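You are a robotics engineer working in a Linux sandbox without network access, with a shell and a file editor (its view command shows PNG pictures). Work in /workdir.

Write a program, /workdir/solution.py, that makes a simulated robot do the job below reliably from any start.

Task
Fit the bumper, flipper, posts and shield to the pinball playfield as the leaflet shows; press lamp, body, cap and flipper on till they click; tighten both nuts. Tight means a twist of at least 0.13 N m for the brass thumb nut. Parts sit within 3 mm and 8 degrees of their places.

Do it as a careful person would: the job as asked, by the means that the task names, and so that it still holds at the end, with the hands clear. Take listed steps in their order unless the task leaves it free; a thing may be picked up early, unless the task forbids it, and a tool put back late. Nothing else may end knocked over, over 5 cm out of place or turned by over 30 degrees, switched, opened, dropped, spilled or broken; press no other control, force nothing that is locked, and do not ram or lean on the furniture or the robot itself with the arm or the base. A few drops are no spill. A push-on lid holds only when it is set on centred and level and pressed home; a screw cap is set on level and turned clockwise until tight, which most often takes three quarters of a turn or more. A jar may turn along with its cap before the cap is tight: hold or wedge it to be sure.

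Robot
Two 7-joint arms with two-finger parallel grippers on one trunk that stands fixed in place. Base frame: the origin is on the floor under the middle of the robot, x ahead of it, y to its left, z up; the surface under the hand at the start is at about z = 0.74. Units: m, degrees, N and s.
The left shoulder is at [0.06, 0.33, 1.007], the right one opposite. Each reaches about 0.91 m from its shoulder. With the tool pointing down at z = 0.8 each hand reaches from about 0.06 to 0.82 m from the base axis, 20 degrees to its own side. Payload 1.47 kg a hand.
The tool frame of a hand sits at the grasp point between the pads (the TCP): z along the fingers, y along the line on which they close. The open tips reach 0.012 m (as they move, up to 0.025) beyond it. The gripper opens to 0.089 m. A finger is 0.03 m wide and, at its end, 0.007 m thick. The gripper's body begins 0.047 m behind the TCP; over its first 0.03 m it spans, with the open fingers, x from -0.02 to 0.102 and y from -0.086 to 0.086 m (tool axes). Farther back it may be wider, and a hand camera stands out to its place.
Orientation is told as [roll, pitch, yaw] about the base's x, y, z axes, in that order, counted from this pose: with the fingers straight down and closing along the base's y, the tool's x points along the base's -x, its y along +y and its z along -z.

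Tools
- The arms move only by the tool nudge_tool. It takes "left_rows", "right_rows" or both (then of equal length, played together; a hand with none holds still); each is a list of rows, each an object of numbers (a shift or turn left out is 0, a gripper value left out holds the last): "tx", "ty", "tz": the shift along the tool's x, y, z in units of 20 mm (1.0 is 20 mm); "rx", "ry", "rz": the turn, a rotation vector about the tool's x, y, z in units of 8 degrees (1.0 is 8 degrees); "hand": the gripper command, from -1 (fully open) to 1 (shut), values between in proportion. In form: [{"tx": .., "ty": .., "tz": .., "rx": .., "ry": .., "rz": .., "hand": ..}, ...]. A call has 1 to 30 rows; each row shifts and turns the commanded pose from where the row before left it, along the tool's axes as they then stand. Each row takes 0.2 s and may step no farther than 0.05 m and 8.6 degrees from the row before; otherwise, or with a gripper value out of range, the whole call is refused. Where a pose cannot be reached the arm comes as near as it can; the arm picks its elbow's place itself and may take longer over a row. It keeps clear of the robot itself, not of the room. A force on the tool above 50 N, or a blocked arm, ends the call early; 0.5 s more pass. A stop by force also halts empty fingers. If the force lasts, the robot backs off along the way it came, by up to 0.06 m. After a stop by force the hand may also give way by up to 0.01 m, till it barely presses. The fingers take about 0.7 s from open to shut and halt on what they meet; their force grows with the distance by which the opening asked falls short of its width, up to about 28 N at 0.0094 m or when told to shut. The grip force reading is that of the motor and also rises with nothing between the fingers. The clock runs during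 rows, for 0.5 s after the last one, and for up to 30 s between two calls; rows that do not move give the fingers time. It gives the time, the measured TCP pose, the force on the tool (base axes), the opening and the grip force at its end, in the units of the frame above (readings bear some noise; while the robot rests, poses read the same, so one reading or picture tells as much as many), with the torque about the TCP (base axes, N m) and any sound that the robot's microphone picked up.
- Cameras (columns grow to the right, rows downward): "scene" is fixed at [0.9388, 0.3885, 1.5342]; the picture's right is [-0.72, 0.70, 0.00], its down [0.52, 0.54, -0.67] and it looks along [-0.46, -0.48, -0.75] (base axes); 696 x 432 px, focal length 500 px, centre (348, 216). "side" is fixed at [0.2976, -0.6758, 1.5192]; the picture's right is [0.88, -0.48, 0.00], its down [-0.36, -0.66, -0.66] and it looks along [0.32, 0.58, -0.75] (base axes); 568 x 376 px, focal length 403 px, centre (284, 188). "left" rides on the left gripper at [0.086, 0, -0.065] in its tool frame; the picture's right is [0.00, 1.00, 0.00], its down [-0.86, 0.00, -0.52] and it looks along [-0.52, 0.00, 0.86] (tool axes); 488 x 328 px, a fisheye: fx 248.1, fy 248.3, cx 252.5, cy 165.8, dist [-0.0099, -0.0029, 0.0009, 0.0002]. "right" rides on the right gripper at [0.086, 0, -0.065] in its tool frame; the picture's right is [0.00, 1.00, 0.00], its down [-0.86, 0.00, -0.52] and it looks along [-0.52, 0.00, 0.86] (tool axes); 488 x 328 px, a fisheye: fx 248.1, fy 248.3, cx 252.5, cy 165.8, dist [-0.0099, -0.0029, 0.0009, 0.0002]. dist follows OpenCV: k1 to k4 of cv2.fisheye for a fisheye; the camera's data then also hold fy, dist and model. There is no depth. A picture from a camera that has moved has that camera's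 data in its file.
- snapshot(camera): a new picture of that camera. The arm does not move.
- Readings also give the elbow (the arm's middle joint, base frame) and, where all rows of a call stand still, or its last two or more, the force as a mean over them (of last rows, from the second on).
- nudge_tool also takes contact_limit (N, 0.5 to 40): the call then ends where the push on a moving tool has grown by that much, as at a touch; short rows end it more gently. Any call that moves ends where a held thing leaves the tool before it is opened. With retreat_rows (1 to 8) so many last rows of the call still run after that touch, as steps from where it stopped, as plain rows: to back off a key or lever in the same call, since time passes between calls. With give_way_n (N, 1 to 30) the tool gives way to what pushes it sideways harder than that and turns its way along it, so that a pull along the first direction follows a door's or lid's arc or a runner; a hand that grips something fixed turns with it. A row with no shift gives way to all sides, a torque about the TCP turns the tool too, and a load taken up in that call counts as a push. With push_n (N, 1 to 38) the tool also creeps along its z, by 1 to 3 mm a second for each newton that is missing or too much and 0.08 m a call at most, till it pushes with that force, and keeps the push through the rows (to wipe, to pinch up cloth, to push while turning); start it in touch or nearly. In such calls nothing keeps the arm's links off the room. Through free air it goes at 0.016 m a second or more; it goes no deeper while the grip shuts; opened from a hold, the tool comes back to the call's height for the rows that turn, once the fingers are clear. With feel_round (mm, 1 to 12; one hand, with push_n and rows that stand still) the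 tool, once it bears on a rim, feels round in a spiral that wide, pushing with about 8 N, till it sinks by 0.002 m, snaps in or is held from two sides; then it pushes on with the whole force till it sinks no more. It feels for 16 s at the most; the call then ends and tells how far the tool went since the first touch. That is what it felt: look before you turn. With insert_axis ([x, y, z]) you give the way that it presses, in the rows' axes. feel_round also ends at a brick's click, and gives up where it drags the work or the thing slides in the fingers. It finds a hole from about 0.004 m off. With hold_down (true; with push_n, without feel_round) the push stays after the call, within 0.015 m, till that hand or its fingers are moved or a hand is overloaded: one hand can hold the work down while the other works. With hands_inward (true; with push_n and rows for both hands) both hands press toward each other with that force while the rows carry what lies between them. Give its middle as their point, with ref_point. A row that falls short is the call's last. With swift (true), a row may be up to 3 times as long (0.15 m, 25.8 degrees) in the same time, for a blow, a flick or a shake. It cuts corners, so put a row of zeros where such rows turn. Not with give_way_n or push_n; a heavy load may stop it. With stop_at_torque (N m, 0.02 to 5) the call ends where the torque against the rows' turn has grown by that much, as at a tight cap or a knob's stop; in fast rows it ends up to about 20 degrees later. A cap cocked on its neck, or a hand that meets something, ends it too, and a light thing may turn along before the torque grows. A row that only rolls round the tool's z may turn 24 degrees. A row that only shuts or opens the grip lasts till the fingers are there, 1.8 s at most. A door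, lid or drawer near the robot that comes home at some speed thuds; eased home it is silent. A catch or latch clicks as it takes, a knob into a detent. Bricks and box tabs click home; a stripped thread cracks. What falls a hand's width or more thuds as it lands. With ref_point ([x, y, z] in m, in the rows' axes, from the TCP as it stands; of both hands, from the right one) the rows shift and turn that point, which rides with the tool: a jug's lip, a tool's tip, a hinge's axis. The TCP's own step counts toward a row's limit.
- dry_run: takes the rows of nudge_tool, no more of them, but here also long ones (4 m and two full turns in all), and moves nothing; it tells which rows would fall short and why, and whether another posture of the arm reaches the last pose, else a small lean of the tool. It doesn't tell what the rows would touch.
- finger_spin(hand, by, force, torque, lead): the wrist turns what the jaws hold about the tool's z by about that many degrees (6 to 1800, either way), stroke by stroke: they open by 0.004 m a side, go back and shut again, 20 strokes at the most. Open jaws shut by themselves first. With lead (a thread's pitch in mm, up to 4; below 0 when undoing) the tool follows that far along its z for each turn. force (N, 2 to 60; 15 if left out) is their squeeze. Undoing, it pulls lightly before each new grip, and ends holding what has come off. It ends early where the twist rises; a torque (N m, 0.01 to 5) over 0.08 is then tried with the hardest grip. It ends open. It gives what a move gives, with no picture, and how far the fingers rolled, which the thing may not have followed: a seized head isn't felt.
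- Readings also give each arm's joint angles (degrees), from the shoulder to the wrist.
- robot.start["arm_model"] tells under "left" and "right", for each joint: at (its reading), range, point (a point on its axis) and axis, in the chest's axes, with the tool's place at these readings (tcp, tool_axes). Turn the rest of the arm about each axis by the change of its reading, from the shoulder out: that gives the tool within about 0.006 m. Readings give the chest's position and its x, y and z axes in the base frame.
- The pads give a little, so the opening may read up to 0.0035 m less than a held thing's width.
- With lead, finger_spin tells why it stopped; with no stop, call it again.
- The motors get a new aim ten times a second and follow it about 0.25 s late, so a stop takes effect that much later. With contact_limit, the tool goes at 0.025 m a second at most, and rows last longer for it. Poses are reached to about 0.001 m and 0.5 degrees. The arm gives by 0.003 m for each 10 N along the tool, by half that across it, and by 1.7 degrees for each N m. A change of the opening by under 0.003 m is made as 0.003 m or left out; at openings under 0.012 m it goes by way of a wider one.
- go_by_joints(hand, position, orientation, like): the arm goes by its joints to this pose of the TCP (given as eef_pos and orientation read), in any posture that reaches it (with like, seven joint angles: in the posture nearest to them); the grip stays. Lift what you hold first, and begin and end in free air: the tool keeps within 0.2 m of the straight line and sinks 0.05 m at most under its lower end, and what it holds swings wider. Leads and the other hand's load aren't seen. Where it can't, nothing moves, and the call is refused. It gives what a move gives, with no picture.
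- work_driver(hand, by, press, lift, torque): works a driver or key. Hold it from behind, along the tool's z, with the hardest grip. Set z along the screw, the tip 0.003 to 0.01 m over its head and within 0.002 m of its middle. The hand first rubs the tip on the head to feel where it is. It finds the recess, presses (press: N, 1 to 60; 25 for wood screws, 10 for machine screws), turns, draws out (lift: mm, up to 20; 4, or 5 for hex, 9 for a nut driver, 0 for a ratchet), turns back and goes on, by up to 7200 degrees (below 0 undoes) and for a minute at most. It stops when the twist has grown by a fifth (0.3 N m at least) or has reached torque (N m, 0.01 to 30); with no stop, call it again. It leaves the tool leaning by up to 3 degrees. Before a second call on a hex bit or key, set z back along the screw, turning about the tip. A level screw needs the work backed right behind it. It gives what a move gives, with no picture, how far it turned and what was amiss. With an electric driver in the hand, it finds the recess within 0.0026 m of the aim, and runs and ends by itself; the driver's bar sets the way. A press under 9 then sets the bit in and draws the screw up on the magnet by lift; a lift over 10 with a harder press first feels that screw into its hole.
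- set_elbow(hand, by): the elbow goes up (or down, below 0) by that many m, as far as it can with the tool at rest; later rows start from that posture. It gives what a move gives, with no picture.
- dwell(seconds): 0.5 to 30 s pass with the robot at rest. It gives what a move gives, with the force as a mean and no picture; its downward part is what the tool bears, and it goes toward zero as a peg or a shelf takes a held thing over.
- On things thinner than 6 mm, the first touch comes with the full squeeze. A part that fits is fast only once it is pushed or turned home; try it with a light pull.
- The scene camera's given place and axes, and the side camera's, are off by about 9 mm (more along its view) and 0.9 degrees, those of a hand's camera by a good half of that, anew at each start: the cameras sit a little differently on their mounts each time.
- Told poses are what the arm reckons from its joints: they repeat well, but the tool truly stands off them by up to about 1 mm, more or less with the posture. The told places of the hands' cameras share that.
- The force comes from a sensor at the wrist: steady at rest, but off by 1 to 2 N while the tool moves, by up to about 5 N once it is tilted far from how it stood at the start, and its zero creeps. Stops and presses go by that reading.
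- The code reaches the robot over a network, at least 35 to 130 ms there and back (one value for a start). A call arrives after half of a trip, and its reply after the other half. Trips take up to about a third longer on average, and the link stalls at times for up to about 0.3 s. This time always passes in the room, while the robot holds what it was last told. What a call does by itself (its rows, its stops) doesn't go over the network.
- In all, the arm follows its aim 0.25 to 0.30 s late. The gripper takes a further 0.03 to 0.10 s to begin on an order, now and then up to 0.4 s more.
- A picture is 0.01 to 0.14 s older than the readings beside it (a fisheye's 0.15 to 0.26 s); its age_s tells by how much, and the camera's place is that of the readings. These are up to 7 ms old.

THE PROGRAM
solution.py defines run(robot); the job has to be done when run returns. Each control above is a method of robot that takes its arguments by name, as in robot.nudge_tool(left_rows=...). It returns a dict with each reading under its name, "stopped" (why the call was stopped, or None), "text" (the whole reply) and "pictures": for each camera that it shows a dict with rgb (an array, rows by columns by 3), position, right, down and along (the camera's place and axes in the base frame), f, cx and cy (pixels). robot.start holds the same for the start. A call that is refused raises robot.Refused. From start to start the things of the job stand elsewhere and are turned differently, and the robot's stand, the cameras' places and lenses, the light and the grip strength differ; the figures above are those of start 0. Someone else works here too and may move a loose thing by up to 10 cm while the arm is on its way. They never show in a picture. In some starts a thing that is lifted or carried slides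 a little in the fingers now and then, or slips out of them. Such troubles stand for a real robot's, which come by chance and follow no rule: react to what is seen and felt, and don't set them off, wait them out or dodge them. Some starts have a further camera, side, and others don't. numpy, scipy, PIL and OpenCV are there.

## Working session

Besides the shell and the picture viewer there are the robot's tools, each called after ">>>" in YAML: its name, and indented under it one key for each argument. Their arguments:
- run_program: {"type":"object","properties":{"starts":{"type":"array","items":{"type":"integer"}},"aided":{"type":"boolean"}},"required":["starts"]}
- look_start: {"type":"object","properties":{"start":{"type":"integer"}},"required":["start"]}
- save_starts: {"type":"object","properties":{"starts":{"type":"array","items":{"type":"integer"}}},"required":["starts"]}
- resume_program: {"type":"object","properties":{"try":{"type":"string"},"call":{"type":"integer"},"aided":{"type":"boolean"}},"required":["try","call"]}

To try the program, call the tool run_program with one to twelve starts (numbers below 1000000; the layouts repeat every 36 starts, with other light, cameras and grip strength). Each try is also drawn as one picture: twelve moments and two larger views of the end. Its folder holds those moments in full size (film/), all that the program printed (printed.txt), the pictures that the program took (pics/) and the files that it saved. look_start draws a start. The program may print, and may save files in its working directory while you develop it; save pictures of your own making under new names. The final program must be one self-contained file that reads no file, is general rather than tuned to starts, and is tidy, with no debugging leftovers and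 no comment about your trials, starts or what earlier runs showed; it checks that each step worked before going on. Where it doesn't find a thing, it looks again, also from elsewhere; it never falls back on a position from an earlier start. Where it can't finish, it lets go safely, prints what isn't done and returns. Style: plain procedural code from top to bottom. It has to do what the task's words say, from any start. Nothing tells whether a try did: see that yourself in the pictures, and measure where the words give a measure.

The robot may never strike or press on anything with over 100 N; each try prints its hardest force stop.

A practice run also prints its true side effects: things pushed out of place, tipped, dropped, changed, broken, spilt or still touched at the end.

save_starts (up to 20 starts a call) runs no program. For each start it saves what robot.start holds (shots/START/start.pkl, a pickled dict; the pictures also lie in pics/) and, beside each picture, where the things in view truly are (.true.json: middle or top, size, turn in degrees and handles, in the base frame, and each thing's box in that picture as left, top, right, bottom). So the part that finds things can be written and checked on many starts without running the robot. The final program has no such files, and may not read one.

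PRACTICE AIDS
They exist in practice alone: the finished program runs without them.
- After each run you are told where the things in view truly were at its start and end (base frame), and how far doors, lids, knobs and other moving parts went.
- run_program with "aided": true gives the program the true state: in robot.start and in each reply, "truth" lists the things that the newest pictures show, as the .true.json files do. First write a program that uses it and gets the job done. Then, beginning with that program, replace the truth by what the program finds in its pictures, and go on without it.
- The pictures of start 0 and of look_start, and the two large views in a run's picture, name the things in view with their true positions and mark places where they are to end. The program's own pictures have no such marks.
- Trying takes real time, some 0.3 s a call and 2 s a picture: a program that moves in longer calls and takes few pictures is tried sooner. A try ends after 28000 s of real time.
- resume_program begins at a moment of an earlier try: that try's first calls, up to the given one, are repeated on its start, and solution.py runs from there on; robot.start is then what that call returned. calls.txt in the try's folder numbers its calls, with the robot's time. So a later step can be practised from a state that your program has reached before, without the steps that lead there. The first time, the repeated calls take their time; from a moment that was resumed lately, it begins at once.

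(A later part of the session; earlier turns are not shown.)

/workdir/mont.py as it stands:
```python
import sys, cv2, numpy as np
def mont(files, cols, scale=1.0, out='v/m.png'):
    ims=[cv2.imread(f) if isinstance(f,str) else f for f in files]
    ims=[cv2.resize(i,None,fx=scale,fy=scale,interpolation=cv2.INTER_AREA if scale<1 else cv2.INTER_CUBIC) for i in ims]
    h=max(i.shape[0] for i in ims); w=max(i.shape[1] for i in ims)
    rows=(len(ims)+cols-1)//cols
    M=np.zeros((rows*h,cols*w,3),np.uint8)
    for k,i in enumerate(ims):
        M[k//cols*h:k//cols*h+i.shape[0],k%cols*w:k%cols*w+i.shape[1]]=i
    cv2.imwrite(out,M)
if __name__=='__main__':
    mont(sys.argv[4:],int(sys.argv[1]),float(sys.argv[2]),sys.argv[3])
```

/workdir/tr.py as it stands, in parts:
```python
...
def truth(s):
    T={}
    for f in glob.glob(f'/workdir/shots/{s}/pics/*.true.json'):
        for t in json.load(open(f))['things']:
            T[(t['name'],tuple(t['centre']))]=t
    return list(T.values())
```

```bash
cd /workdir && cat src/c_board.py src/d_calib.py
```

```text
# ---------------------------------------------------------------- the playfield

BOARD_TOP = 0.034
BOARD_HALF = np.array([0.135, 0.085])
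PRINT_SCALE = np.array([0.9926, 0.9885]) * MM
BUMPER_MM = (-72, 20)
DOTS_MM = ((0, 58), (6, 28), (12, -2))
STUDS_MM = ((58, 58), (102, 18), (108, 62))
SHAFT_MM, FLIPPER_TIP_MM = (88, -34), (37.8, -63)
WORK_LOW, WORK_HIGH = np.array([0.15, -0.7]), np.array([1.1, 1.1])
PATCH_HALF = 0.6


def draw_print(step):
    """The playfield's print with a margin of table round it, as a coarse template."""
    fine = 0.001
    half = np.round((BOARD_HALF + 0.012) / step) * step
    x, y = np.moveaxis(plane_grid(-half + fine / 2, half, fine)[..., :2] / PRINT_SCALE, -1, 0)
    light = np.degrees(np.arctan2(y - BUMPER_MM[1], x - BUMPER_MM[0])) % 22.5 < 11.25
    image = np.where(light[..., None], (70, 135, 175), (60, 95, 140)).astype(np.float32)
    discs = [(BUMPER_MM, 48, (215, 210, 195)), (BUMPER_MM, 45, (205, 105, 75)),
             (BUMPER_MM, 39, (215, 210, 195)), (BUMPER_MM, 37, (60, 75, 100))]
    discs += [(dot, 10.5, (220, 195, 85)) for dot in DOTS_MM]
    discs += [(stud, 10, (190, 170, 120)) for stud in STUDS_MM]
    discs.append((np.mean(STUDS_MM, 0), 17, (190, 170, 120)))
    for inset, colour in ((0.8, (215, 210, 195)), (-0.8, (50, 65, 95))):
        for share in np.linspace(0, 1, 20):
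            centre = np.add(np.multiply(SHAFT_MM, 1 - share), np.multiply(FLIPPER_TIP_MM, share))
            discs.append((centre, 15 - 5.7 * share + inset, colour))
    discs.append((SHAFT_MM, 8, (190, 190, 190)))
    for centre, radius, colour in discs:
        image[np.hypot(x - centre[0], y - centre[1]) < radius] = colour
    image[(abs(x + 75) < 48) & (abs(y + 60) < 6)] = (125, 150, 170)
    image[(abs(x) > 135) | (abs(y) > 85)] = (165, 130, 90)
    return cv2.resize(image, None, fx=fine / step, fy=fine / step, interpolation=cv2.INTER_AREA)


def pattern(image, shown, width):
    """Local contrast of an image, freed from glare and brightness."""
    weight = shown.astype(np.float32)

    def smooth(values, sigma):
        total = cv2.GaussianBlur(values * weight[..., None], (0, 0), sigma).reshape(values.shape)
        return total / (cv2.GaussianBlur(weight, (0, 0), sigma)[..., None] + 1e-3)

    detail = smooth(image, 0.8) - smooth(image, width)
    energy = smooth((detail ** 2).mean(-1, keepdims=True), 1.5 * width)
    return (detail / np.sqrt(energy + 30) * weight[..., None]).astype(np.float32)


def match_print(view, near=None):
    """Searches a view for the playfield, anywhere or close to a pose; gives (pose, score)."""
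    step = 0.004 if near is None else 0.002
    template = draw_print(step)
    template = pattern(template, np.ones(template.shape[:2], bool), 0.012 / step)
    z = TABLE_Z + BOARD_TOP
    if near is None:
        grid = plane_grid((0.25, -0.5), (1.0, 0.7), step, z)
        yaws = np.arange(0, 360, 6)
    else:
        grid = plane_grid(near[:2, 3] - 0.2, near[:2, 3] + 0.2, step, z)
        yaws = heading(near[:, 0]) + np.arange(-8, 8.1, 2)
    image = pattern(*flatten(view, grid, 0.6), 0.012 / step)
    size = int(0.33 / step) | 1
    best = (None, -1.0)
    for yaw in yaws:
        spin = turn("z", yaw)[:2, :2]
        offset = (size - 1) / 2 - spin @ (np.array(template.shape[1::-1]) - 1) / 2
        turned = cv2.warpAffine(template, np.c_[spin, offset], (size, size))
        scores = cv2.matchTemplate(image, turned, cv2.TM_CCORR) / (turned ** 2).sum()
        row, column = np.unravel_index(scores.argmax(), scores.shape)
        if scores[row, column] > best[1]:
            best = (upright(*grid[row + size // 2, column + size // 2], yaw), scores[row, column])
    return best


def print_edges():
    """Points on the print's edges with their normals, colour steps and kinds."""
    groups = [(arc(BUMPER_MM, 36.85, 60), (1, 0.8, 0.6), "bold"),
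              (arc(BUMPER_MM, 48, 72), (-1, -0.8, -0.5), "bold")]
    groups += [(arc(dot, 10.4, 20), (-1, -0.7, 0), "bold") for dot in DOTS_MM]
    for stud, (start, end) in zip(STUDS_MM, ((25, 295), (155, 415), (-80, 165))):
        groups.append((arc(stud, 10, 14, start, end), (-1, -0.7, 0), "bold"))
    groups.append((rounded_outline((SHAFT_MM, FLIPPER_TIP_MM), (14.9, 9.3), 3.5), (1, 1, 0.8), "line"))
    covers = [(dot, 15) for dot in DOTS_MM + STUDS_MM] + [((90, 45), 26)]
    covers += [(centre, 18) for centre in np.linspace(SHAFT_MM, FLIPPER_TIP_MM, 4)]
    for ray in range(32):
        along = turn("z", 11.25 * ray)[:2, :2]
        points = BUMPER_MM + np.arange(53, 230, 5)[:, None] * along[:, 0]
        keep = (abs(points) < (130, 80)).all(1) & ~((points[:, 0] < -20) & (abs(points[:, 1] + 60) < 12))
        for centre, radius in covers:
            keep &= np.linalg.norm(points - centre, axis=1) > radius
        groups.append(((points[keep], np.tile(along[:, 1] * (-1) ** ray, (keep.sum(), 1))), (0.2, 1, 1), "ray"))
    corners = np.array([(135, 85), (-135, 85), (-135, -85), (135, -85)])
    groups.append((rounded_outline(corners, (0.1,) * 4, 9), (1, 0, -1), "rim"))
    counts = [len(points) for (points, _), _, _ in groups]
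    return SimpleNamespace(
        points=lifted(np.vstack([points for (points, _), _, _ in groups]) * PRINT_SCALE),
        normals=lifted(np.vstack([normals for (_, normals), _, _ in groups])),
        steps=np.repeat(unit([step for _, step, _ in groups]), counts, 0),
        kinds=np.repeat([kind for _, _, kind in groups], counts))


PRINT = print_edges()


def find_print_edges(view, board, reach):
    """Looks for each edge of the print within reach pixels of where the pose puts it."""
    pixels = project(view, apply(board, PRINT.points))
    along = unit(project(view, apply(board, PRINT.points + 1e-4 * np.cross(UP, PRINT.normals))) - pixels)
    across = along[:, ::-1] * (-1, 1)
    offsets = np.arange(-reach - 3, reach + 3.01, 0.25)
    line = pixels[:, None] + offsets[:, None] * across[:, None]
    colours = sample(view.rgb, line[:, :, None] + np.arange(-1.5, 2)[:, None] * along[:, None, None]).mean(2)
    profile = np.einsum("nsc,nc->ns", colours, PRINT.steps)
    response = 4 * gaussian_filter1d(profile, 3, order=1)
    thin = PRINT.kinds == "line"
    response[thin] = -16 * gaussian_filter1d(profile[thin] - profile[thin].mean(1, keepdims=True), 4, order=2)
    response = response[:, 12:-12]
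    peak = response[:, 1:-1].argmax(1) + 1
    before, top, after = (response[np.arange(len(peak)), peak + i] for i in (-1, 0, 1))
    shown = sample(view.clear, line).min(1) > 0.9
    found = shown & (top >= before) & (top >= after) & (top > 1.0)
    offset = offsets[12:][peak] + 0.125 * (before - after) / np.minimum(before - 2 * top + after, -1e-6)
    return pixels + offset[:, None] * across, across, found, shown


def track_print(view, board, reaches=(5, 3, 2), slack=(4, 4, 2, 0.3, 0.3, 1.5)):
    """Refines the playfield's pose in one view; slack tells how far off it may be."""
    x = np.zeros(6)
    for reach in reaches:
        pixels, across, found, shown = find_print_edges(view, board @ twist(x), reach)
        used = PRINT.kinds != ("ray" if reach > 5 else "rim")
        found &= used
        points, pixels, across = PRINT.points[found], pixels[found], across[found]

        def misses(x):
            return ((project(view, apply(board @ twist(x), points)) - pixels) * across).sum(1)

        def costs(x):
            return np.r_[soften(misses(x) * 6 / reach), x / slack]

        if found.sum() < 40:
            return SimpleNamespace(pose=board, count=0, share=0.0)
        x = least_squares(costs, x, method="lm", max_nfev=70).x
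    good = abs(misses(x)) < 0.5
    return SimpleNamespace(pose=board @ twist(x), points=points[good], pixels=pixels[good], across=across[good],
                           count=good.sum(), share=good.sum() / (shown & used).sum())


def soften(misses):
    """Residuals whose squares grow only slowly for outliers."""
    return np.sign(misses) * np.sqrt(np.log1p(misses ** 2))


# ---------------------------------------------------------------- calibrating the hand cameras

def locate_print(view, near):
    """The playfield's pose in a view whose camera may be a centimetre or two off."""
    rough, _ = match_print(view, near)
    return track_print(view, rough, (10, 7, 4, 2.5, 2), (15, 15, 15, 2, 2, 4))


def fit_mount(views, tracks):
    """The camera's true place on its hand and the playfield's pose, from several views of the print."""
    first = tracks[0].pose
    guess = upright(*first[:2, 3], TABLE_Z + BOARD_TOP, heading(first[:, 0]))
    sway = np.array([0.25, 0.25, 0.25, 0.04, 0.04, 0.04])

    def costs(x):
        board = guess @ twist(x[6:12])
        terms = [x[:12] / (10, 10, 15, 1, 1, 1, 50, 50, 0.3, 0.15, 0.15, 10), x[12:] / np.tile(sway, len(views))]
        for i, (view, track) in enumerate(zip(views, tracks)):
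            to_camera = inverse(view.told @ twist(x[:6])) @ board @ twist(x[12 + 6 * i:18 + 6 * i])
            misses = ((to_pixels(view, apply(to_camera, track.points)) - track.pixels) * track.across).sum(1)
            terms.append(misses / 0.6)
        return np.concatenate(terms)

    x = least_squares(costs, np.zeros(12 + 6 * len(views)), method="lm", max_nfev=600).x
    return twist(x[:6]), guess @ twist(x[6:12]), abs(x[12:].reshape(-1, 6)[:, :3]).max(1) * MM
```

```bash
cd /workdir && cat src/e_shapes.py
```

```text
# ---------------------------------------------------------------- the shapes of the parts

HOLES_MM = np.array(STUDS_MM) - np.mean(STUDS_MM, 0)


def loft(outline, *profile):
    """A surface swept round an outline, as facets and the edges between them.

    The profile lists (offset, height) in millimetres with the outside to its right;
    an offset of None is the outline's middle, and a word names the paint from there on.
    """
    points, normals = outline
    hoops, paints, paint = [], [], None
    for item in profile:
        if isinstance(item, str):
            paint = item
            continue
        hoop = lifted(0 * points + points.mean(0) if item[0] is None else points + item[0] * normals, item[1])
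        count = int(np.linalg.norm(hoop - hoops[-1], axis=1).max() / 3) + 1 if hoops else 0
        hoops += list(np.linspace(hoops[-1], hoop, count + 1)[1:]) if hoops else [hoop]
        paints += [paint] * count
    corners = np.array(hoops) * MM
    round_steps = np.roll(corners, -1, 1) - corners
    middles = corners + round_steps / 2
    widths, lengths = (round_steps[1:] + round_steps[:-1]) / 2, np.diff(middles, axis=0)
    facing = unit(np.cross(widths, lengths)).reshape(-1, 3)
    paints = np.repeat(paints, len(points))
    index = np.arange(len(facing)).reshape(-1, len(points))
    pairs = np.r_[np.c_[index[:-1].ravel(), index[1:].ravel()], np.c_[np.roll(index, 1, 1).ravel(), index.ravel()]]
    first, second = pairs.T
    return SimpleNamespace(
        centres=((middles[1:] + middles[:-1]) / 2).reshape(-1, 3), normals=facing, paints=paints,
        widths=widths.reshape(-1, 3), lengths=lengths.reshape(-1, 3),
        points=np.r_[middles[1:-1], (corners[1:] + corners[:-1]) / 2].reshape(-1, 3),
        tangents=np.r_[round_steps[1:-1], np.diff(corners, axis=0)].reshape(-1, 3), sides=facing[pairs],
        sharp=((facing[first] * facing[second]).sum(1) < 0.72) | (paints[first] != paints[second]))


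def lathe(count, *profile, at=(0, 0)):
    return loft(arc(at, 0, count), *profile)


def joined(*shapes):
    return SimpleNamespace(**{key: np.concatenate([vars(shape)[key] for shape in shapes]) for key in vars(shapes[0])})


def ring_shape():
    pieces = [lathe(48, "steel", (17, 38.6), (17, 37.1), (28, 41.2), (28, 44.2), (17, 40.1), (17, 38.6))]
    for side in (-1, 1):
        ear = rounded_outline(side * np.array([(36.8, 3.7), (28, 3.7), (28, -3.7), (36.8, -3.7)]), (0.1,) * 4, 3)
        pieces.append(loft(ear, "steel", (None, 41.5), (0, 41.5), (0, 44), (None, 44)))
        pieces.append(lathe(10, "steel", (0, 0), (1.3, 0.4), (2.2, 2), (2.2, 41.5), at=(side * 33, 0)))
    return joined(*pieces)


def shield_shape():
    plate = loft(rounded_outline(HOLES_MM, (10, 10, 10), 2.5), "orange", (None, 0), (0, 0), (0, 3), (None, 3))
    holes = [lathe(14, "orange", (3.5, 3), (3, 3), "dark", (3, 0), "orange", (3.5, 0), at=hole) for hole in HOLES_MM]
    tips = arc((0, 0), 1, 10)[0] * np.tile((12.7, 5), 5)[:, None]
    star = np.linspace(tips, np.roll(tips, -1, 0), 3, endpoint=False, axis=1).reshape(-1, 2)
    return joined(plate, *holes, loft((star, unit(star)), "orange", (0.5, 3.1), (0, 3.1), "white", (None, 3.1)))


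SHAPES = {
    "spring": lathe(32, "steel", (9.1, 4), (9.1, 1.3), (9.35, 0.75), (9.9, 0.5), (10.45, 0.75), (10.7, 1.3),
                    (10.7, 7.7), (10.45, 8.25), (9.9, 8.5), (9.35, 8.25), (9.1, 7.7), (9.1, 4)),
    "skirt": lathe(48, "yellow", (8.7, 7), (13, 7), (25, 0), (27, 0), (27, 1), (13, 10), (13, 17), (8.7, 17), (8.7, 7),
                   (9, 7)),
    "ring": ring_shape(),
    "lamp": lathe(20, "brass", (0, 0), (3, 0), (3.7, 0.3), (4, 1), (4, 9.2), "amber", (6.4, 11.7), (6.4, 21),
                  (5.5, 23.5), (3.2, 25.3), (0, 26)),
    "body": lathe(48, "white", (8.5, 8), (8.5, 0), (13, 0), (13, 10), (24.1, 15.8), (24.1, 31), (21.6, 31),
                  (21.6, 16), (7.1, 12.8), (7.1, 8)),
    "cap": lathe(48, "red", (0, 12), (18, 12), (18, 0), (21, 0), (21, 5.5), (27.8, 5.5), (27.8, 14.6), (23, 18.4),
                 (15, 20.1), "white", (8.9, 20.1), "blue", (0, 20.1)),
    "flipper": loft(rounded_outline(((0, 0), (58, 0)), (10.5, 5), 2.5), "white", (None, 0), (0, 0), (0, 3.2),
                    "red", (1.4, 4.2), (2, 6), (2, 12.4), (1.4, 14.2), (0, 15.2),
                    "white", (0, 19.8), (-0.6, 21.4), (-2, 22), (None, 22)),
    "post": lathe(24, "green", (3, 0), (7.6, 0), (7, 11.5), "steel", (8.1, 12.2), (8.6, 13.6), (8.1, 15), (6.7, 15.7),
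                  "green", (6.5, 24), (3, 24), "dark", (3, 20)),
    "shield": shield_shape(),
    "nut": lathe(32, "dark", (2.3, 3), (2.3, 0), "brass", (6, 0), (6, 4), (10, 4), (10, 13), (2.3, 13), "dark", (2.3, 10)),
}


def seen_edges(shape, eye):
    """Which edges of a shape show as outline or crease from a point in the shape's frame."""
    rays = unit(eye - shape.points)
    front = np.einsum("esk,ek->es", shape.sides, rays) > 0
    chosen = np.flatnonzero((front[:, 0] != front[:, 1]) | (shape.sharp & front.any(1)))
    return chosen[~hidden(shape, shape.points[chosen], eye)]


def hidden(shape, points, eye):
    """Which points the shape covers as seen from the eye."""
    facets = ((eye - shape.centres) * shape.normals).sum(1) > 0
    centres, normals = shape.centres[facets], shape.normals[facets]
    rays = unit(eye - points)
    depth = ((centres * normals).sum(1) - points @ normals.T) / np.maximum(rays @ normals.T, 1e-6)
    hit = depth > 1.5 * MM
    for side in (shape.widths[facets], shape.lengths[facets]):
        hit &= abs(points @ side.T + depth * (rays @ side.T) - (centres * side).sum(1)) < 0.52 * (side ** 2).sum(1)
    return hit.any(1)


def outline_in(view, shape, pose):
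    """The edges of a placed shape in a view: points in the shape's frame, pixels, directions and weights."""
    chosen = seen_edges(shape, apply(inverse(pose), view.pose[:3, 3]))
    points = shape.points[chosen]
    pixels = project(view, apply(pose, points))
    runs = project(view, apply(pose, points + shape.tangents[chosen])) - pixels
    return points, pixels, unit(runs), np.linalg.norm(runs, axis=1)


# ---------------------------------------------------------------- fitting shapes to pictures

def grain(view):
    """For each pixel the doubled angle of its edge, as a vector that fades where there is only noise."""
    if view.grain is None:
        smooth = cv2.GaussianBlur(view.rgb, (0, 0), 0.7)
        dx, dy = (cv2.Scharr(smooth, -1, i, 1 - i, scale=1 / 32) for i in (1, 0))
        xx, xy, yy = (dx * dx).sum(-1), (dx * dy).sum(-1), (dy * dy).sum(-1)
        floor = 15 + 4 * np.median((xx + yy)[view.clear > 0])
        view.grain = np.dstack([yy - xx, -2 * xy]) * (view.clear / (xx + yy + floor))[..., None]
    return view.grain


def edge_scores(view, shape, pose, offsets=np.zeros((1, 3))):
    """How well the picture's edges follow the shape's, for each of some shifts of it; 1 is best."""
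    points, _, along, weights = outline_in(view, shape, pose)
    doubled = np.c_[along[:, 0] ** 2 - along[:, 1] ** 2, 2 * along.prod(1)] * (weights / weights.sum())[:, None]
    return np.einsum("nek,ek->n", sample(grain(view), project(view, apply(pose, points) + offsets[:, None])), doubled)


def search_shape(views, shape, poses, span, step):
    """The best level shift of each of some poses, as (score, pose) with the best first."""
    offsets = plane_grid((-span, -span), (span + step / 2,) * 2, step).reshape(-1, 3)
    offsets = offsets[np.linalg.norm(offsets, axis=1) <= span + step / 2]
    found = []
    for pose in poses:
        scores = np.mean([edge_scores(view, shape, pose, offsets) for view in views], 0)
        found.append((scores.max(), frame(offsets[scores.argmax()]) @ pose))
    return sorted(found, key=lambda item: -item[0])


def find_shape_edges(view, shape, pose, reach):
    """The picture's edges next to those of the placed shape."""
    points, pixels, along, weights = outline_in(view, shape, pose)
    across = along[:, ::-1] * (-1, 1)
    offsets = np.arange(-reach - 2, reach + 2.01, 0.25)
    line = pixels[:, None] + offsets[:, None] * across[:, None]
    colours = sample(view.rgb, line[:, :, None] + np.arange(-1, 2)[:, None] * along[:, None, None]).mean(2)
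    response = np.linalg.norm(4 * gaussian_filter1d(colours, 2.4, axis=1, order=1), axis=2)[:, 8:-8]
    offsets = offsets[9:-9]
    before, top, after = response[:, :-2], response[:, 1:-1], response[:, 2:]
    appeal = (top >= before) * (top >= after) * top / (top + 15) / (1 + (offsets / reach) ** 2 * 3)
    best = np.arange(len(points)), appeal.argmax(1)
    offset = offsets[best[1]] + 0.125 * (before - after)[best] / np.minimum((before - 2 * top + after)[best], -1e-6)
    trust = (appeal[best] > 0) * top[best] ** 2 / (top[best] ** 2 + 100) * (sample(view.clear, line).min(1) > 0.9)
    found = pixels + offset[:, None] * across
    beside = abs(found @ along.T - (pixels * along).sum(1)) < weights / 2 + 0.2
    nearer = abs(found @ across.T - (pixels * across).sum(1)) < abs(offset)[:, None] - 0.3
    trust *= ~(beside & nearer & (abs(along @ along.T) > 0.9)).any(1)
    return points, found, across, np.sqrt(trust * np.minimum(weights, 4) / 4)


def fit_shape(views, shape, pose, slack, about=None, reaches=(3, 2, 1.5)):
    """Refines a pose; slack tells how far it may be off along and round the axes of the frame about."""
    about = frame(pose[:3, 3]) if about is None else about
    local = inverse(about) @ pose
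    x = np.zeros(6)
    for reach in reaches:
        edges = [find_shape_edges(view, shape, about @ twist(x) @ local, reach) for view in views]

        def costs(x):
            moved = about @ twist(x) @ local
            terms = [x / slack]
            for view, (points, pixels, across, weights) in zip(views, edges):
                misses = ((project(view, apply(moved, points)) - pixels) * across).sum(1)
                terms.append(weights * soften(misses * 3 / reach))
            return np.concatenate(terms)

        x = least_squares(costs, x, method="lm", max_nfev=70).x
    pose = about @ twist(x) @ local
    return np.mean([edge_scores(view, shape, pose)[0] for view in views]), pose
```

```bash
cd /workdir && cat src/f_find.py; cat dev.py; cat solution.py
```

```text
# ---------------------------------------------------------------- colours

# Ranges of hue, saturation and brightness; a paint may have two.
PAINTS = {
    "wood": [(24, 40, 0.17, 0.56, 70, 300)],
    "yellow": [(41, 66, 0.15, 2, 60, 300)],
    "amber": [(23, 37, 0.56, 2, 110, 300)],
    "orange": [(14, 30, 0.56, 2, 90, 300), (14, 25.5, 0.15, 2, 140, 300)],
    "brass": [(30, 64, 0.56, 2, 30, 300), (39, 64, 0.15, 2, 60, 300)],
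    "red": [(-20, 13, 0.25, 2, 40, 300)],
    "green": [(95, 175, 0.2, 2, 20, 300)],
    "blue": [(200, 245, 0.15, 2, 40, 300)],
    "white": [(-99, 400, -1, 0.2, 70, 300)],
    "dark": [(-99, 400, -1, 2, -20, 110)],
}


def paint_map(view, paint):
    """How well each pixel matches a paint, from 0 to 1; steel is what is paler than the wood round it."""
    if paint not in view.paints:
        hue, saturation, brightness = cv2.split(cv2.cvtColor(cv2.GaussianBlur(view.rgb, (0, 0), 0.8), cv2.COLOR_RGB2HSV))
        if paint == "steel":
            match = within(saturation / wood_level(view, saturation), -1, 0.68, 0.25)
            match = cv2.morphologyEx(match, cv2.MORPH_TOPHAT, np.ones((45, 45)))
        else:
            hue = (hue + 60) % 360 - 60
            match = np.max([within(hue, *limits[:2], 3) * within(saturation, *limits[2:4], 0.08)
                            * within(brightness, *limits[4:], 20) for limits in PAINTS[paint]], 0)
        view.paints[paint] = np.uint8(255 * match)
    return view.paints[paint] / np.float32(255)


def within(values, low, high, softness):
    return np.clip(np.minimum(values - low, high - values) / softness + 0.5, 0, 1)


def wood_level(view, values):
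    """What an image's values are on the bare table round each pixel."""
    wood = paint_map(view, "wood") + 1e-4

    def spread(image):
        small = cv2.resize(image, None, fx=0.125, fy=0.125, interpolation=cv2.INTER_AREA)
        return cv2.resize(cv2.GaussianBlur(small, (0, 0), 4), image.shape[::-1]) + 0.02 * image.mean()

    return spread(values * wood) / spread(wood) + 1e-3


def against_wood(view):
    """The logarithm of each pixel's colour over that of the bare table round it."""
    return np.dstack([np.log(channel / wood_level(view, channel)) for channel in cv2.split(view.rgb + 8)])


def paint_share(view, shape, pose):
    """The share of a placed shape's visible surface that shows its own paint."""
    eye = apply(inverse(pose), view.pose[:3, 3])
    areas = (np.cross(shape.widths, shape.lengths) * unit(eye - shape.centres)).sum(1)
    facets = np.flatnonzero(areas > 0)[::3]
    facets = facets[~hidden(shape, shape.centres[facets], eye)]
    pixels = project(view, apply(pose, shape.centres[facets]))
    matches = sum(sample(paint_map(view, paint), pixels) * (shape.paints[facets] == paint) for paint in set(shape.paints))
    return np.average(matches, weights=areas[facets])


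# ---------------------------------------------------------------- the table as a map

MAP_STEP = 0.003


def block(pose, half, radius=0.0):
    """An obstacle: a box round the pose, widened in its x and y by a radius."""
    return SimpleNamespace(pose=pose, half=np.array(half, float), radius=radius)


def to_cells(points):
    return (np.asarray(points)[..., :2] - WORK_LOW) / MAP_STEP


def shadow(view, points, z):
    """The map cells at a height that lie behind the hull of some points in a view."""
    eye = view.pose[:3, 3]
    cast = eye + (points - eye) * ((eye[2] - z) / np.maximum(eye[2] - points[:, 2:], 0.01))
    return cv2.convexHull(np.int32(to_cells(cast).round()))


def mosaic(job, views, images, height=0.0, parts=()):
    """The views' images of the table blended onto a level map, and where it is seen well enough.

    What the playfield, the leaflets and the given parts cover is left out.
    """
    grid = plane_grid(WORK_LOW, WORK_HIGH, MAP_STEP, TABLE_Z + height)
    screens = screens_of(job) + [part_points(part) for part in parts]
    total, weights = 0.0, 1e-9
    for view, image in zip(views, images):
        pixels = project(view, grid)
        rays = view.pose[:3, 3] - grid
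        weight = np.float32((sample(view.clear, pixels) > 0.99) * (0.3 * rays[..., 2] / (rays ** 2).sum(-1)) ** 3)
        weight *= sample(job.table, to_cells(grid - rays * height / rays[..., 2:]))
        for points in screens:
            cv2.fillConvexPoly(weight, shadow(view, points, TABLE_Z + height), 0)
        weight = cv2.erode(weight, np.ones((3, 3)))
        total = total + sample(np.atleast_3d(image), pixels) * weight[..., None]
        weights = weights + weight
    seen = weights > 0.005
    return np.squeeze(total * (seen / weights)[..., None]), seen


def peaks(values, spacing, count, least):
    """The places of a map's highest peaks."""
    values, found = values.copy(), []
    while len(found) < count and values.max() > least:
        cell = cv2.minMaxLoc(values)[3]
        found.append(WORK_LOW + np.array(cell) * MAP_STEP)
        cv2.circle(values, cell, int(spacing / MAP_STEP), 0, -1)
    return found


def find_leaflets(job, views):
    """The poses of the leaflets' lower edges, with x leading away from the robot."""
    paper, _ = mosaic(job, views, (paint_map(view, "white") - paint_map(view, "wood") for view in views))
    half = int(0.26 / MAP_STEP) * MAP_STEP
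    cells = plane_grid((-half, -half), (half + MAP_STEP / 2,) * 2, MAP_STEP)
    yaws, scores = np.arange(-40, 41, 2), []
    for yaw in yaws:
        x, y, _ = np.moveaxis(apply(turn("z", -yaw), cells), -1, 0)
        inside, beside = abs(y) < 0.21, abs(abs(y) - 0.225) < 0.015
        strips = ((abs(x - 0.008) < 0.008) & inside, (abs(x + 0.008) < 0.008) & inside, (abs(x - 0.01) < 0.01) & beside)
        kernel = sum(share * strip / strip.sum() for share, strip in zip((0.5, -0.4, -0.1), strips))
        scores.append(cv2.filter2D(paper, -1, kernel, borderType=cv2.BORDER_CONSTANT))
    best_yaw = yaws[np.argmax(scores, 0)]
    return [upright(*place, TABLE_Z, sample(np.float32(best_yaw), to_cells(place)))
            for place in peaks(np.max(scores, 0), 0.4, 3, 0.4)]


def screens_of(job):
    """The corners of the playfield and of the leaflets."""
    wedge = [(x, y, z) for y in (-0.215, 0.215) for x, z in ((-0.004, 0), (0.135, 0.267), (0.195, 0))]
    board = box_points((*-BOARD_HALF - 0.002, -BOARD_TOP), (*BOARD_HALF + 0.002, 0), 1)
    return [apply(job.board, board)] + [apply(leaflet, wedge) for leaflet in job.leaflets]


def find_table(job, views):
    """The map cells of the table top round the playfield."""
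    wood, _ = mosaic(job, views, (paint_map(view, "wood") for view in views))
    wood = cv2.morphologyEx(np.uint8(wood > 0.3), cv2.MORPH_OPEN, np.ones((7, 7)))
    outline = max(cv2.findContours(wood, cv2.RETR_EXTERNAL, cv2.CHAIN_APPROX_SIMPLE)[0], key=cv2.contourArea)
    table = cv2.fillConvexPoly(0 * wood, cv2.convexHull(outline), 1)
    x, y, _ = np.moveaxis(plane_grid(WORK_LOW, WORK_HIGH, MAP_STEP), -1, 0)
    return table * (abs(y - job.board[1, 3]) < PATCH_HALF) * (x < 1.0)


# ---------------------------------------------------------------- finding the parts

def part_kind(count, paint, middle, size, tilts, period, least):
    """How a part is found.

    Its paint shows over a size round its middle, and it rests at one of the tilts;
    it looks the same after a turn by the period (0: round), and a sight scores at least so much.
    """
    return SimpleNamespace(count=count, paint=paint, middle=np.array(middle) * MM, size=size * MM,
                           tilts=tilts, period=period, least=least)


KINDS = {
    "cap": part_kind(1, "red", (0, 0, 16), 56, (0,), 0, 0.4),
    "skirt": part_kind(1, "yellow", (0, 0, 7), 54, (0,), 0, 0.4),
    "shield": part_kind(1, "orange", (0, 0, 3), 56, (0,), 360, 0.4),
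    "body": part_kind(1, "steel", (0, 0, 24), 48, (0,), 0, 0.4),
    "flipper": part_kind(1, "steel", (22, 0, 20), 30, (0,), 360, 0.4),
    "post": part_kind(3, "green", (0, 0, 15), 17, (0,), 0, 0.2),
    "nut": part_kind(2, "brass", (0, 0, 10), 20, (0,), 0, 0.3),
    "lamp": part_kind(1, "amber", (0, 0, 17), 14, (90,), 0, 0.2),
    "ring": part_kind(1, "steel", (0, 0, 42), 56, (57, 36, 0), 180, 0.2),
    "spring": part_kind(1, "steel", (0, 0, 5), 22, (0,), 0, 0.2),
}
REST_HEIGHT = 0.018


def resting(name, place, yaw, tilt, height=0.0):
    """The pose of a part that lies with its middle over a place, on something of that height."""
    pose = turn("z", yaw) @ turn("x", tilt)
    middle = apply(pose, KINDS[name].middle)
    return shift(*place[:2] - middle[:2], TABLE_Z + height - apply(pose, SHAPES[name].points)[:, 2].min()) @ pose


def rest_poses(name, place, tilts, height):
    kind = KINDS[name]
    step = 30 if kind.size < 0.025 else 15
    return [resting(name, place, yaw, tilt, height) for tilt in tilts
            for yaw in range(0, 360 if tilt % 180 else max(kind.period, 1), step)]


def best_views(views, point, radius, count, screens=()):
    """The views that show a spot best."""
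    rim = point + lifted(arc((0, 0), radius, 12)[0])

    def worth(view):
        ray = view.pose[:3, 3] - point
        shown = sample(view.clear, project(view, rim))
        for points in screens:
            hull = shadow(view, points, point[2])
            shown = shown * [cv2.pointPolygonTest(hull, tuple(cell), False) < 0 for cell in to_cells(rim)]
        return shown.mean() ** 4 * max(ray[2], 0) ** 0.5 / np.linalg.norm(ray) ** 1.5

    ranked = sorted(((worth(view), view) for view in views), key=lambda item: -item[0])
    return [view for value, view in ranked[:count] if value >= 0.4 * ranked[0][0]]


def likeness(views, name, pose):
    """How much the views look like a part at a pose, from its edges and its paint."""
    shape = SHAPES[name]
    weight = 0.3 if name == "ring" else 0.8
    return np.mean([edge_scores(view, shape, pose)[0] * (1 - weight * (1 - paint_share(view, shape, pose)))
                    for view in views])


def sight(views, name, poses, span, step):
    """The best fit of a resting part near some poses, as (likeness, pose)."""
    sway = 4 if name == "ring" else 0.3
    fits = []
    for _, pose in search_shape(views[:2], SHAPES[name], poses, span, step)[:4]:
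        _, pose = fit_shape(views, SHAPES[name], pose, (4, 4, sway / 2, sway, sway, 10))
        fits.append((likeness(views, name, pose), pose))
    return max(fits, key=lambda item: item[0])


def part_points(part):
    return apply(part.pose, SHAPES[part.name].points[::7])


def find_kind(job, views, name, tilts):
    """Sights of a kind of part anywhere on the table, with the best first."""
    kind = KINDS[name]
    height = REST_HEIGHT * (name == "shield")
    level = apply(resting(name, np.zeros(2), 0, tilts[0], height), kind.middle)[2]
    screens = screens_of(job)
    paint, _ = mosaic(job, views, (paint_map(view, kind.paint) for view in views), level - TABLE_Z, job.parts)
    paint = cv2.morphologyEx(paint, cv2.MORPH_TOPHAT, np.ones((int(kind.size / MAP_STEP) + 3,) * 2))
    width = 0.35 * kind.size / MAP_STEP
    blobs = cv2.GaussianBlur(paint, (0, 0), width) - 0.8 * cv2.GaussianBlur(paint, (0, 0), 2.2 * width)
    found = []
    for place in peaks(blobs, max(0.7 * kind.size, 0.025), kind.count + 5, max(0.01, 0.2 * blobs.max())):
        near = best_views(views, np.r_[place, level], 0.5 * kind.size, 3, screens)
        found.append(sight(near, name, rest_poses(name, place, tilts, height), 0.004 + 0.35 * kind.size, 0.002))
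    return sorted(found, key=lambda item: -item[0])


def find_clutter(job, views):
    """Obstacles round whatever else lies on the table."""
    ratios, _ = mosaic(job, views, map(against_wood, views), 0.012, job.parts)
    odd = np.uint8(abs(ratios.mean(-1)) + 1.5 * np.ptp(ratios, axis=-1) > 0.27)
    odd = cv2.morphologyEx(cv2.morphologyEx(odd, cv2.MORPH_CLOSE, np.ones((3, 3))), cv2.MORPH_OPEN, np.ones((4, 4)))
    clutter = []
    for outline in cv2.findContours(odd, cv2.RETR_EXTERNAL, cv2.CHAIN_APPROX_SIMPLE)[0]:
        middle, size, yaw = cv2.minAreaRect(outline)
        pose = upright(*WORK_LOW + np.array(middle) * MAP_STEP, TABLE_Z, yaw)
        clutter.append(block(pose, (*np.array(size) * MAP_STEP / 2, 0.02)))
    return clutter
import sys,pickle,time
sys.path.insert(0,'/workdir')
from core import *
np.set_printoptions(precision=3,suppress=True,linewidth=200)
def save(name,view,**k):
    d=dict(vars(view)); d['rgb']=view.rgb.astype(np.uint8); d['clear']=view.clear.astype(np.uint8); d['grain']=None; d['paints']={}; d.update(k)
    pickle.dump(d,open(name+'.pkl','wb'))
def load(f):
    d=pickle.load(open(f,'rb')); d['rgb']=d['rgb'].astype(np.float32); d['clear']=d['clear'].astype(np.float32); d['grain']=None; d['paints']={}; return SimpleNamespace(**d)
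def begin(robot):
    job=SimpleNamespace(robot=robot,state=robot.start,settled=False,arms={h:make_arm(robot.start,h) for h in HANDS})
    for a in job.arms.values(): a.aim=tool_now(job,a)
    return job
def go(job,arm,pose):
    q,ok=solve_joints(arm,pose[None])
    if not ok[0]: print('no ik',pose[:3,3]); return False
    return swing(job,arm,pose,q[0])
def park(job,arm): go(job,arm,tool_pose((0.33,0.5*arm.side,1.08),30*arm.side,0))
def calib(job,arm,board):
    c=board[:3,3]; az=heading(c-arm.shoulder); out=unit((c-arm.shoulder)*(1,1,0))
    views=[]
    for tilts,spins,d in [((5,15,25,35),(-90,0,90),0.13),((35,45,55),(90,0,-90),0.15)]:
        for t in tilts:
            p=tool_pose(c,az,t)@shift(z=-d)
            if solve_joints(arm,(shift(*out*0.02)@p)[None])[1][0]: break
        for s in spins:
            if go(job,arm,p@turn('z',s)):
                views.append(look(job,arm)); save(f'cal_{arm.name}_{len(views)}',views[-1])
    tr=[locate_print(v,board) for v in views]
    print([(int(t.count),round(float(t.share),2)) for t in tr])
    ok=[i for i,t in enumerate(tr) if t.share>0.4]
    arm.mount,b,sw=fit_mount([views[i] for i in ok],[tr[i] for i in ok])
    print(arm.name,'mount',untwist(arm.mount),'board',untwist(b),sw*1000)
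    return b
def first_board(job):
    return max((match_print(make_view(job.robot.start['pictures'][h])) for h in HANDS),key=lambda r:r[1])[0]
def crop(view,c,half,px=380):
    "virtual pinhole looking at c; returns image and a projector"
    c=np.array(c,float); d=unit(c-view.pose[:3,3]); r=unit(np.cross(view.pose[:3,1],d)) if abs(d[2])>0.95 else unit(np.cross(d,UP)); dn=np.cross(d,r)
    g=plane_grid((-half,-half),(half-1e-9,half-1e-9),2*half/px)
    uv=project(view,c+g[...,:1]*r+g[...,1:2]*dn).astype(np.float32)
    im=cv2.remap(view.rgb,uv,None,cv2.INTER_CUBIC).clip(0,255).astype(np.uint8)[...,::-1].copy()
    D=np.linalg.norm(c-view.pose[:3,3])
    def pr(P):
        q=np.asarray(P)-view.pose[:3,3]; s=D/(q@d)
        return np.stack([(q@r*s+half)/(2*half)*px,(q@dn*s+half)/(2*half)*px],-1)
    return im,pr
def dots(im,uv,col=(0,255,0),r=0):
    for u in np.reshape(uv,(-1,2)):
        if np.isfinite(u).all() and abs(u).max()<1e5: cv2.circle(im,(int(round(u[0])),int(round(u[1]))),r,col,-1)
def label(im,t,y=12,col=(255,255,255)): cv2.putText(im,str(t),(3,y),0,.42,(0,0,0),3); cv2.putText(im,str(t),(3,y),0,.42,col)
from mont import mont
import os
def start_no(): return int(os.getcwd().split('start')[-1].split('_')[0])
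def elevation(v,T,lo=(-0.02,-0.005),hi=(0.02,0.055),step=0.00015,gamma=0.7,tick=0.005):
    "picture laid on the vertical plane through T's z axis facing the camera"
    c=apply(inverse(T),v.pose[:3,3]); r=unit(np.cross(UP,c))
    g=plane_grid(lo,hi,step)[::-1]; P=g[...,:1]*r+g[...,1:2]*UP
    im=cv2.remap(v.rgb,project(v,apply(T,P)).astype(np.float32),None,cv2.INTER_CUBIC).clip(0,255); im=(255*(im/255)**gamma).astype(np.uint8)[...,::-1].copy()
    for x in np.arange(np.ceil(lo[0]/tick-1e-6)*tick,hi[0],tick):
        for y in np.arange(np.ceil(lo[1]/tick-1e-6)*tick,hi[1],tick):
            big=abs(round(x/tick))%2==0 and abs(round(y/tick))%2==0
            dots(im,[((x-lo[0])/step,len(g)-1-(y-lo[1])/step)],(0,0,255) if big else (0,255,0),1 if big else 0)
    label(im,f'el {np.degrees(np.arctan2(c[2]-0.02,np.hypot(*c[:2]))):.0f} d {np.linalg.norm(c):.2f}')
    return im
def overlay(v,shape,pose,px=320,half=None,text=None):
    c=apply(pose,(shape.centres.max(0)+shape.centres.min(0))/2); half=half or np.linalg.norm(np.ptp(shape.centres,axis=0))*0.5
    im,pr=crop(v,c,half,px); pts=outline_in(v,shape,pose)[0]; dots(im,pr(apply(pose,pts)),(255,0,255),1)
    if text is not None: label(im,text)
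    return im
def tune(make,p0,sets,slack=(3,3,3,5,5,5),rounds=4,sig=1.5):
    "sets: list of [views,pose]; fits shape parameters"
    p=np.array(p0,float)+0.013
    for it in range(rounds):
        S=make(p); D=[]
        for i in range(len(p)):
            for e in (1e-4,-1e-4):
                q=p.copy(); q[i]+=e; S2=make(q)
                if len(S2.points)==len(S.points): break
            D.append((S2.points-S.points)/e)
        D=np.array(D); E=[]
        for k,st in enumerate(sets):
            st[1]=fit_shape(st[0],S,st[1],slack)[1]
            for v in st[0]:
                ch=seen_edges(S,apply(inverse(st[1]),v.pose[:3,3])); E.append((k,v,D[:,ch],find_shape_edges(v,S,st[1],3 if it<2 else 1.5)))
        def cost(x):
            d=x[:len(p)]; T=[st[1]@twist(x[len(p)+6*k:][:6]) for k,st in enumerate(sets)]
            return np.concatenate([(p+d-p0)/sig,x[len(p):]/3]+[w*soften(2*((project(v,apply(T[k],P+np.tensordot(d,DD,1)))-px)*ac).sum(1)) for k,v,DD,(P,px,ac,w) in E])
        x=least_squares(cost,np.zeros(len(p)+6*len(sets)),method='lm',max_nfev=300).x; p+=x[:len(p)]
        for k,st in enumerate(sets): st[1]=st[1]@twist(x[len(p)+6*k:][:6])
        print(p.round(2),[round(float(np.mean([edge_scores(v,make(p),st[1])[0] for v in st[0]])),3) for st in sets])
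    return make(p)
NAMES=dict(spring='skirt spring',skirt='yellow bumper skirt',ring='kicker ring',lamp='orange bumper lamp',body='white bumper body',cap='red bumper cap',flipper='flipper bat',post='green star post',shield='orange slingshot shield',nut='brass thumb nut')
KIND={v:k for k,v in NAMES.items()}
def truth_poses(t):
    k=KIND[t['name']]; c=t['centre']; y=t['yaw']
    if k=='ring': return [upright(*c,y+a)@turn('x',t['tilt'])@shift(z=-0.022) for a in (0,180)]
    if k=='lamp': return [upright(*c[:2],0.7462,a)@turn('y',89)@shift(z=-0.013) for a in range(0,360,15)]
    if k=='flipper': return [upright(*c[:2],0.74,y)@shift(0.0222,0.0125)@turn('z',210)]
    if k=='shield': return [upright(*c[:2],0.758,y)@shift(0.0063,0.006)]
    return [upright(*c[:2],0.74)]
def good_views(vs,c,n=3):
    def q(v):
        if sample(v.clear,project(v,c+lifted(arc((0,0),0.03,12)[0]))).min()<0.9: return 9
        d=v.pose[:3,3]-c; return np.linalg.norm(d)**2/d[2]
    return [v for v in sorted(vs,key=q)[:n] if q(v)<1]
import glob
def survey_data(s):
    o=pickle.load(open(f'runs/009_start{s}/out.pkl','rb'))
    vs=[load(f) for f in sorted(glob.glob(f'runs/009_start{s}/s_*.pkl'))]
    vs=[v for v in vs if v.pose[1,3]<o['left'][1,3]+0.36]
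    vs+=[mounted(v,o['m'+v.hand]) for v in map(load,sorted(glob.glob(f'runs/009_start{s}/cal_*.pkl')))]
    return o,vs
import sys
sys.path.insert(0,'/workdir')
from dev import *
import io,contextlib
def run(robot):
    job=begin(robot); L,R=job.arms['left'],job.arms['right']
    b=first_board(job); out={}
    first={h:hand_view(job,job.arms[h],robot.start['pictures'][h]) for h in HANDS}
    def pk(arm): go(job,arm,tool_pose((0.28,0.58*arm.side,1.08),45*arm.side,0))
    for arm,other,ys in ((R,L,(-0.1,-0.37)),(L,R,(0.14,0.38,0.62))):
        pk(other); set_opening(job,arm,0.0)
        with contextlib.redirect_stdout(open('log.txt','a')): out[arm.name]=calib(job,arm,b)
        out['m'+arm.name]=arm.mount
        save(f's_{arm.name}_first',mounted(first[arm.name],arm.mount))
        pts=[(0.38,y,31) for y in ys]+[(0.65,y,38) for y in ys[::-1]]
        for i,(x,y,t) in enumerate(pts):
            if go(job,arm,tool_pose((x,y,0.93),0,t)): save(f's_{arm.name}_{i}',look(job,arm))
    T={}
    pk(L)
    for c in robot.start['pictures']:
        for t in robot.snapshot(camera=c)['truth']: T[(t['name'],tuple(t['centre']))]=t
    out['truth']=list(T.values()); out['truth0']=robot.start['truth']
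    pickle.dump(out,open('out.pkl','wb'))
```

View /workdir/start0/pics/000_scene.png

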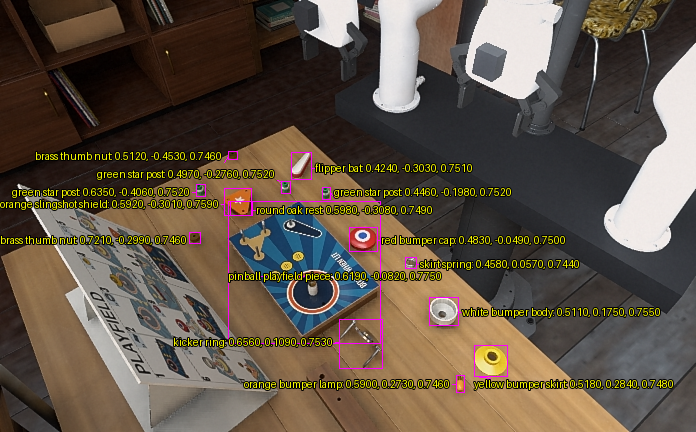

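```bash
cd /workdir && cat tr.py mont.py last.sh; python3 -c "
from tr import *
for t in truth(0): print(t)
"; ls runs; ls shots | head -50; ls runs/009_start0
```

```text
import json,glob
def truth(s):
    T={}
    for f in glob.glob(f'/workdir/shots/{s}/pics/*.true.json'):
        for t in json.load(open(f))['things']:
            T[(t['name'],tuple(t['centre']))]=t
    return list(T.values())
import sys, cv2, numpy as np
def mont(files, cols, scale=1.0, out='v/m.png'):
    ims=[cv2.imread(f) if isinstance(f,str) else f for f in files]
    ims=[cv2.resize(i,None,fx=scale,fy=scale,interpolation=cv2.INTER_AREA if scale<1 else cv2.INTER_CUBIC) for i in ims]
    h=max(i.shape[0] for i in ims); w=max(i.shape[1] for i in ims)
    rows=(len(ims)+cols-1)//cols
    M=np.zeros((rows*h,cols*w,3),np.uint8)
    for k,i in enumerate(ims):
        M[k//cols*h:k//cols*h+i.shape[0],k%cols*w:k%cols*w+i.shape[1]]=i
    cv2.imwrite(out,M)
if __name__=='__main__':
    mont(sys.argv[4:],int(sys.argv[1]),float(sys.argv[2]),sys.argv[3])
ls -d /workdir/runs/* | sort | tail -${1:-1}
{'name': 'pinball playfield piece', 'centre': [0.619, -0.082, 0.775], 'size': [0.27, 0.17, 0.07], 'yaw': -98.0, 'tilt': 0, 'foot_top_z': [0.74, 0.81], 'box': [100, 158, 228, 242]}
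{'name': 'skirt spring', 'centre': [0.458, 0.057, 0.744], 'size': [0.021, 0.022, 0.009], 'yaw': 70.0, 'tilt': 0, 'foot_top_z': [0.74, 0.749], 'box': [216, 122, 229, 133]}
{'name': 'yellow bumper skirt', 'centre': [0.518, 0.284, 0.748], 'size': [0.053, 0.054, 0.017], 'yaw': 152.0, 'tilt': 0, 'foot_top_z': [0.74, 0.757], 'box': [328, 144, 354, 168]}
{'name': 'kicker ring', 'centre': [0.656, 0.109, 0.753], 'size': [0.074, 0.056, 0.044], 'yaw': -97.0, 'tilt': 57, 'foot_top_z': [0.717, 0.788], 'box': [236, 200, 271, 226]}
{'name': 'green star post', 'centre': [0.446, -0.198, 0.752], 'size': [0.015, 0.016, 0.024], 'yaw': -137.0, 'tilt': 0, 'foot_top_z': [0.74, 0.764], 'box': [92, 123, 104, 135]}
{'name': 'green star post', 'centre': [0.635, -0.406, 0.752], 'size': [0.015, 0.016, 0.024], 'yaw': 50.0, 'tilt': 0, 'foot_top_z': [0.74, 0.764], 'box': [57, 193, 66, 204]}
{'name': 'green star post', 'centre': [0.497, -0.276, 0.752], 'size': [0.015, 0.016, 0.024], 'yaw': -151.0, 'tilt': 0, 'foot_top_z': [0.74, 0.764], 'box': [72, 146, 83, 157]}
{'name': 'orange slingshot shield', 'centre': [0.592, -0.301, 0.759], 'size': [0.068, 0.062, 0.003], 'yaw': -91.0, 'tilt': 0, 'foot_top_z': [0.758, 0.761], 'box': [69, 177, 95, 200]}
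{'name': 'orange bumper lamp', 'centre': [0.59, 0.273, 0.746], 'size': [0.013, 0.013, 0.026], 'yaw': -146.0, 'tilt': 90, 'foot_top_z': [0.74, 0.753], 'box': [326, 182, 335, 194]}
{'name': 'white bumper body', 'centre': [0.511, 0.175, 0.755], 'size': [0.047, 0.048, 0.031], 'yaw': 91.0, 'tilt': 0, 'foot_top_z': [0.74, 0.771], 'box': [275, 145, 302, 172]}
{'name': 'red bumper cap', 'centre': [0.483, -0.049, 0.75], 'size': [0.056, 0.056, 0.02], 'yaw': 17.0, 'tilt': 0, 'foot_top_z': [0.74, 0.76], 'box': [152, 128, 183, 157]}
{'name': 'flipper bat', 'centre': [0.424, -0.303, 0.751], 'size': [0.069, 0.047, 0.022], 'yaw': -8.0, 'tilt': 0, 'foot_top_z': [0.74, 0.762], 'box': [47, 102, 74, 140]}
{'name': 'brass thumb nut', 'centre': [0.721, -0.299, 0.746], 'size': [0.019, 0.02, 0.013], 'yaw': -143.0, 'tilt': 0, 'foot_top_z': [0.74, 0.753], 'box': [97, 220, 105, 229]}
{'name': 'brass thumb nut', 'centre': [0.512, -0.453, 0.746], 'size': [0.019, 0.02, 0.013], 'yaw': -28.0, 'tilt': 0, 'foot_top_z': [0.74, 0.753], 'box': [31, 154, 38, 163]}
{'name': 'round oak rest', 'centre': [0.598, -0.308, 0.749], 'size': [0.048, 0.048, 0.018], 'yaw': -91.0, 'tilt': 0, 'foot_top_z': [0.74, 0.758], 'box': [77, 178, 91, 191]}
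003_start0
004_start0
005_start0
006_start0
006_start11
006_start21
006_start3
007_start0
007_start11
007_start12
007_start21
007_start3
007_start5
009_start0
009_start1
009_start10
009_start11
009_start2
009_start3
009_start4
009_start5
009_start6
009_start7
009_start8
009_start9
0
1
10
11
12
13
14
15
16
17
18
19
2
20
21
22
23
24
25
26
27
28
29
3
30
31
32
33
34
35
36
37
4
45
5
6
7
73
8
9
cal_left_1.pkl
cal_left_2.pkl
cal_left_3.pkl
cal_left_4.pkl
cal_left_5.pkl
cal_left_6.pkl
cal_right_1.pkl
cal_right_2.pkl
cal_right_3.pkl
cal_right_4.pkl
cal_right_5.pkl
cal_right_6.pkl
calls.txt
film
film.png
log.txt
out.pkl
pics
printed.txt
s_left_0.pkl
s_left_1.pkl
s_left_2.pkl
s_left_3.pkl
s_left_4.pkl
s_left_5.pkl
s_left_first.pkl
s_right_0.pkl
s_right_1.pkl
s_right_2.pkl
s_right_3.pkl
s_right_first.pkl
solution.py
```

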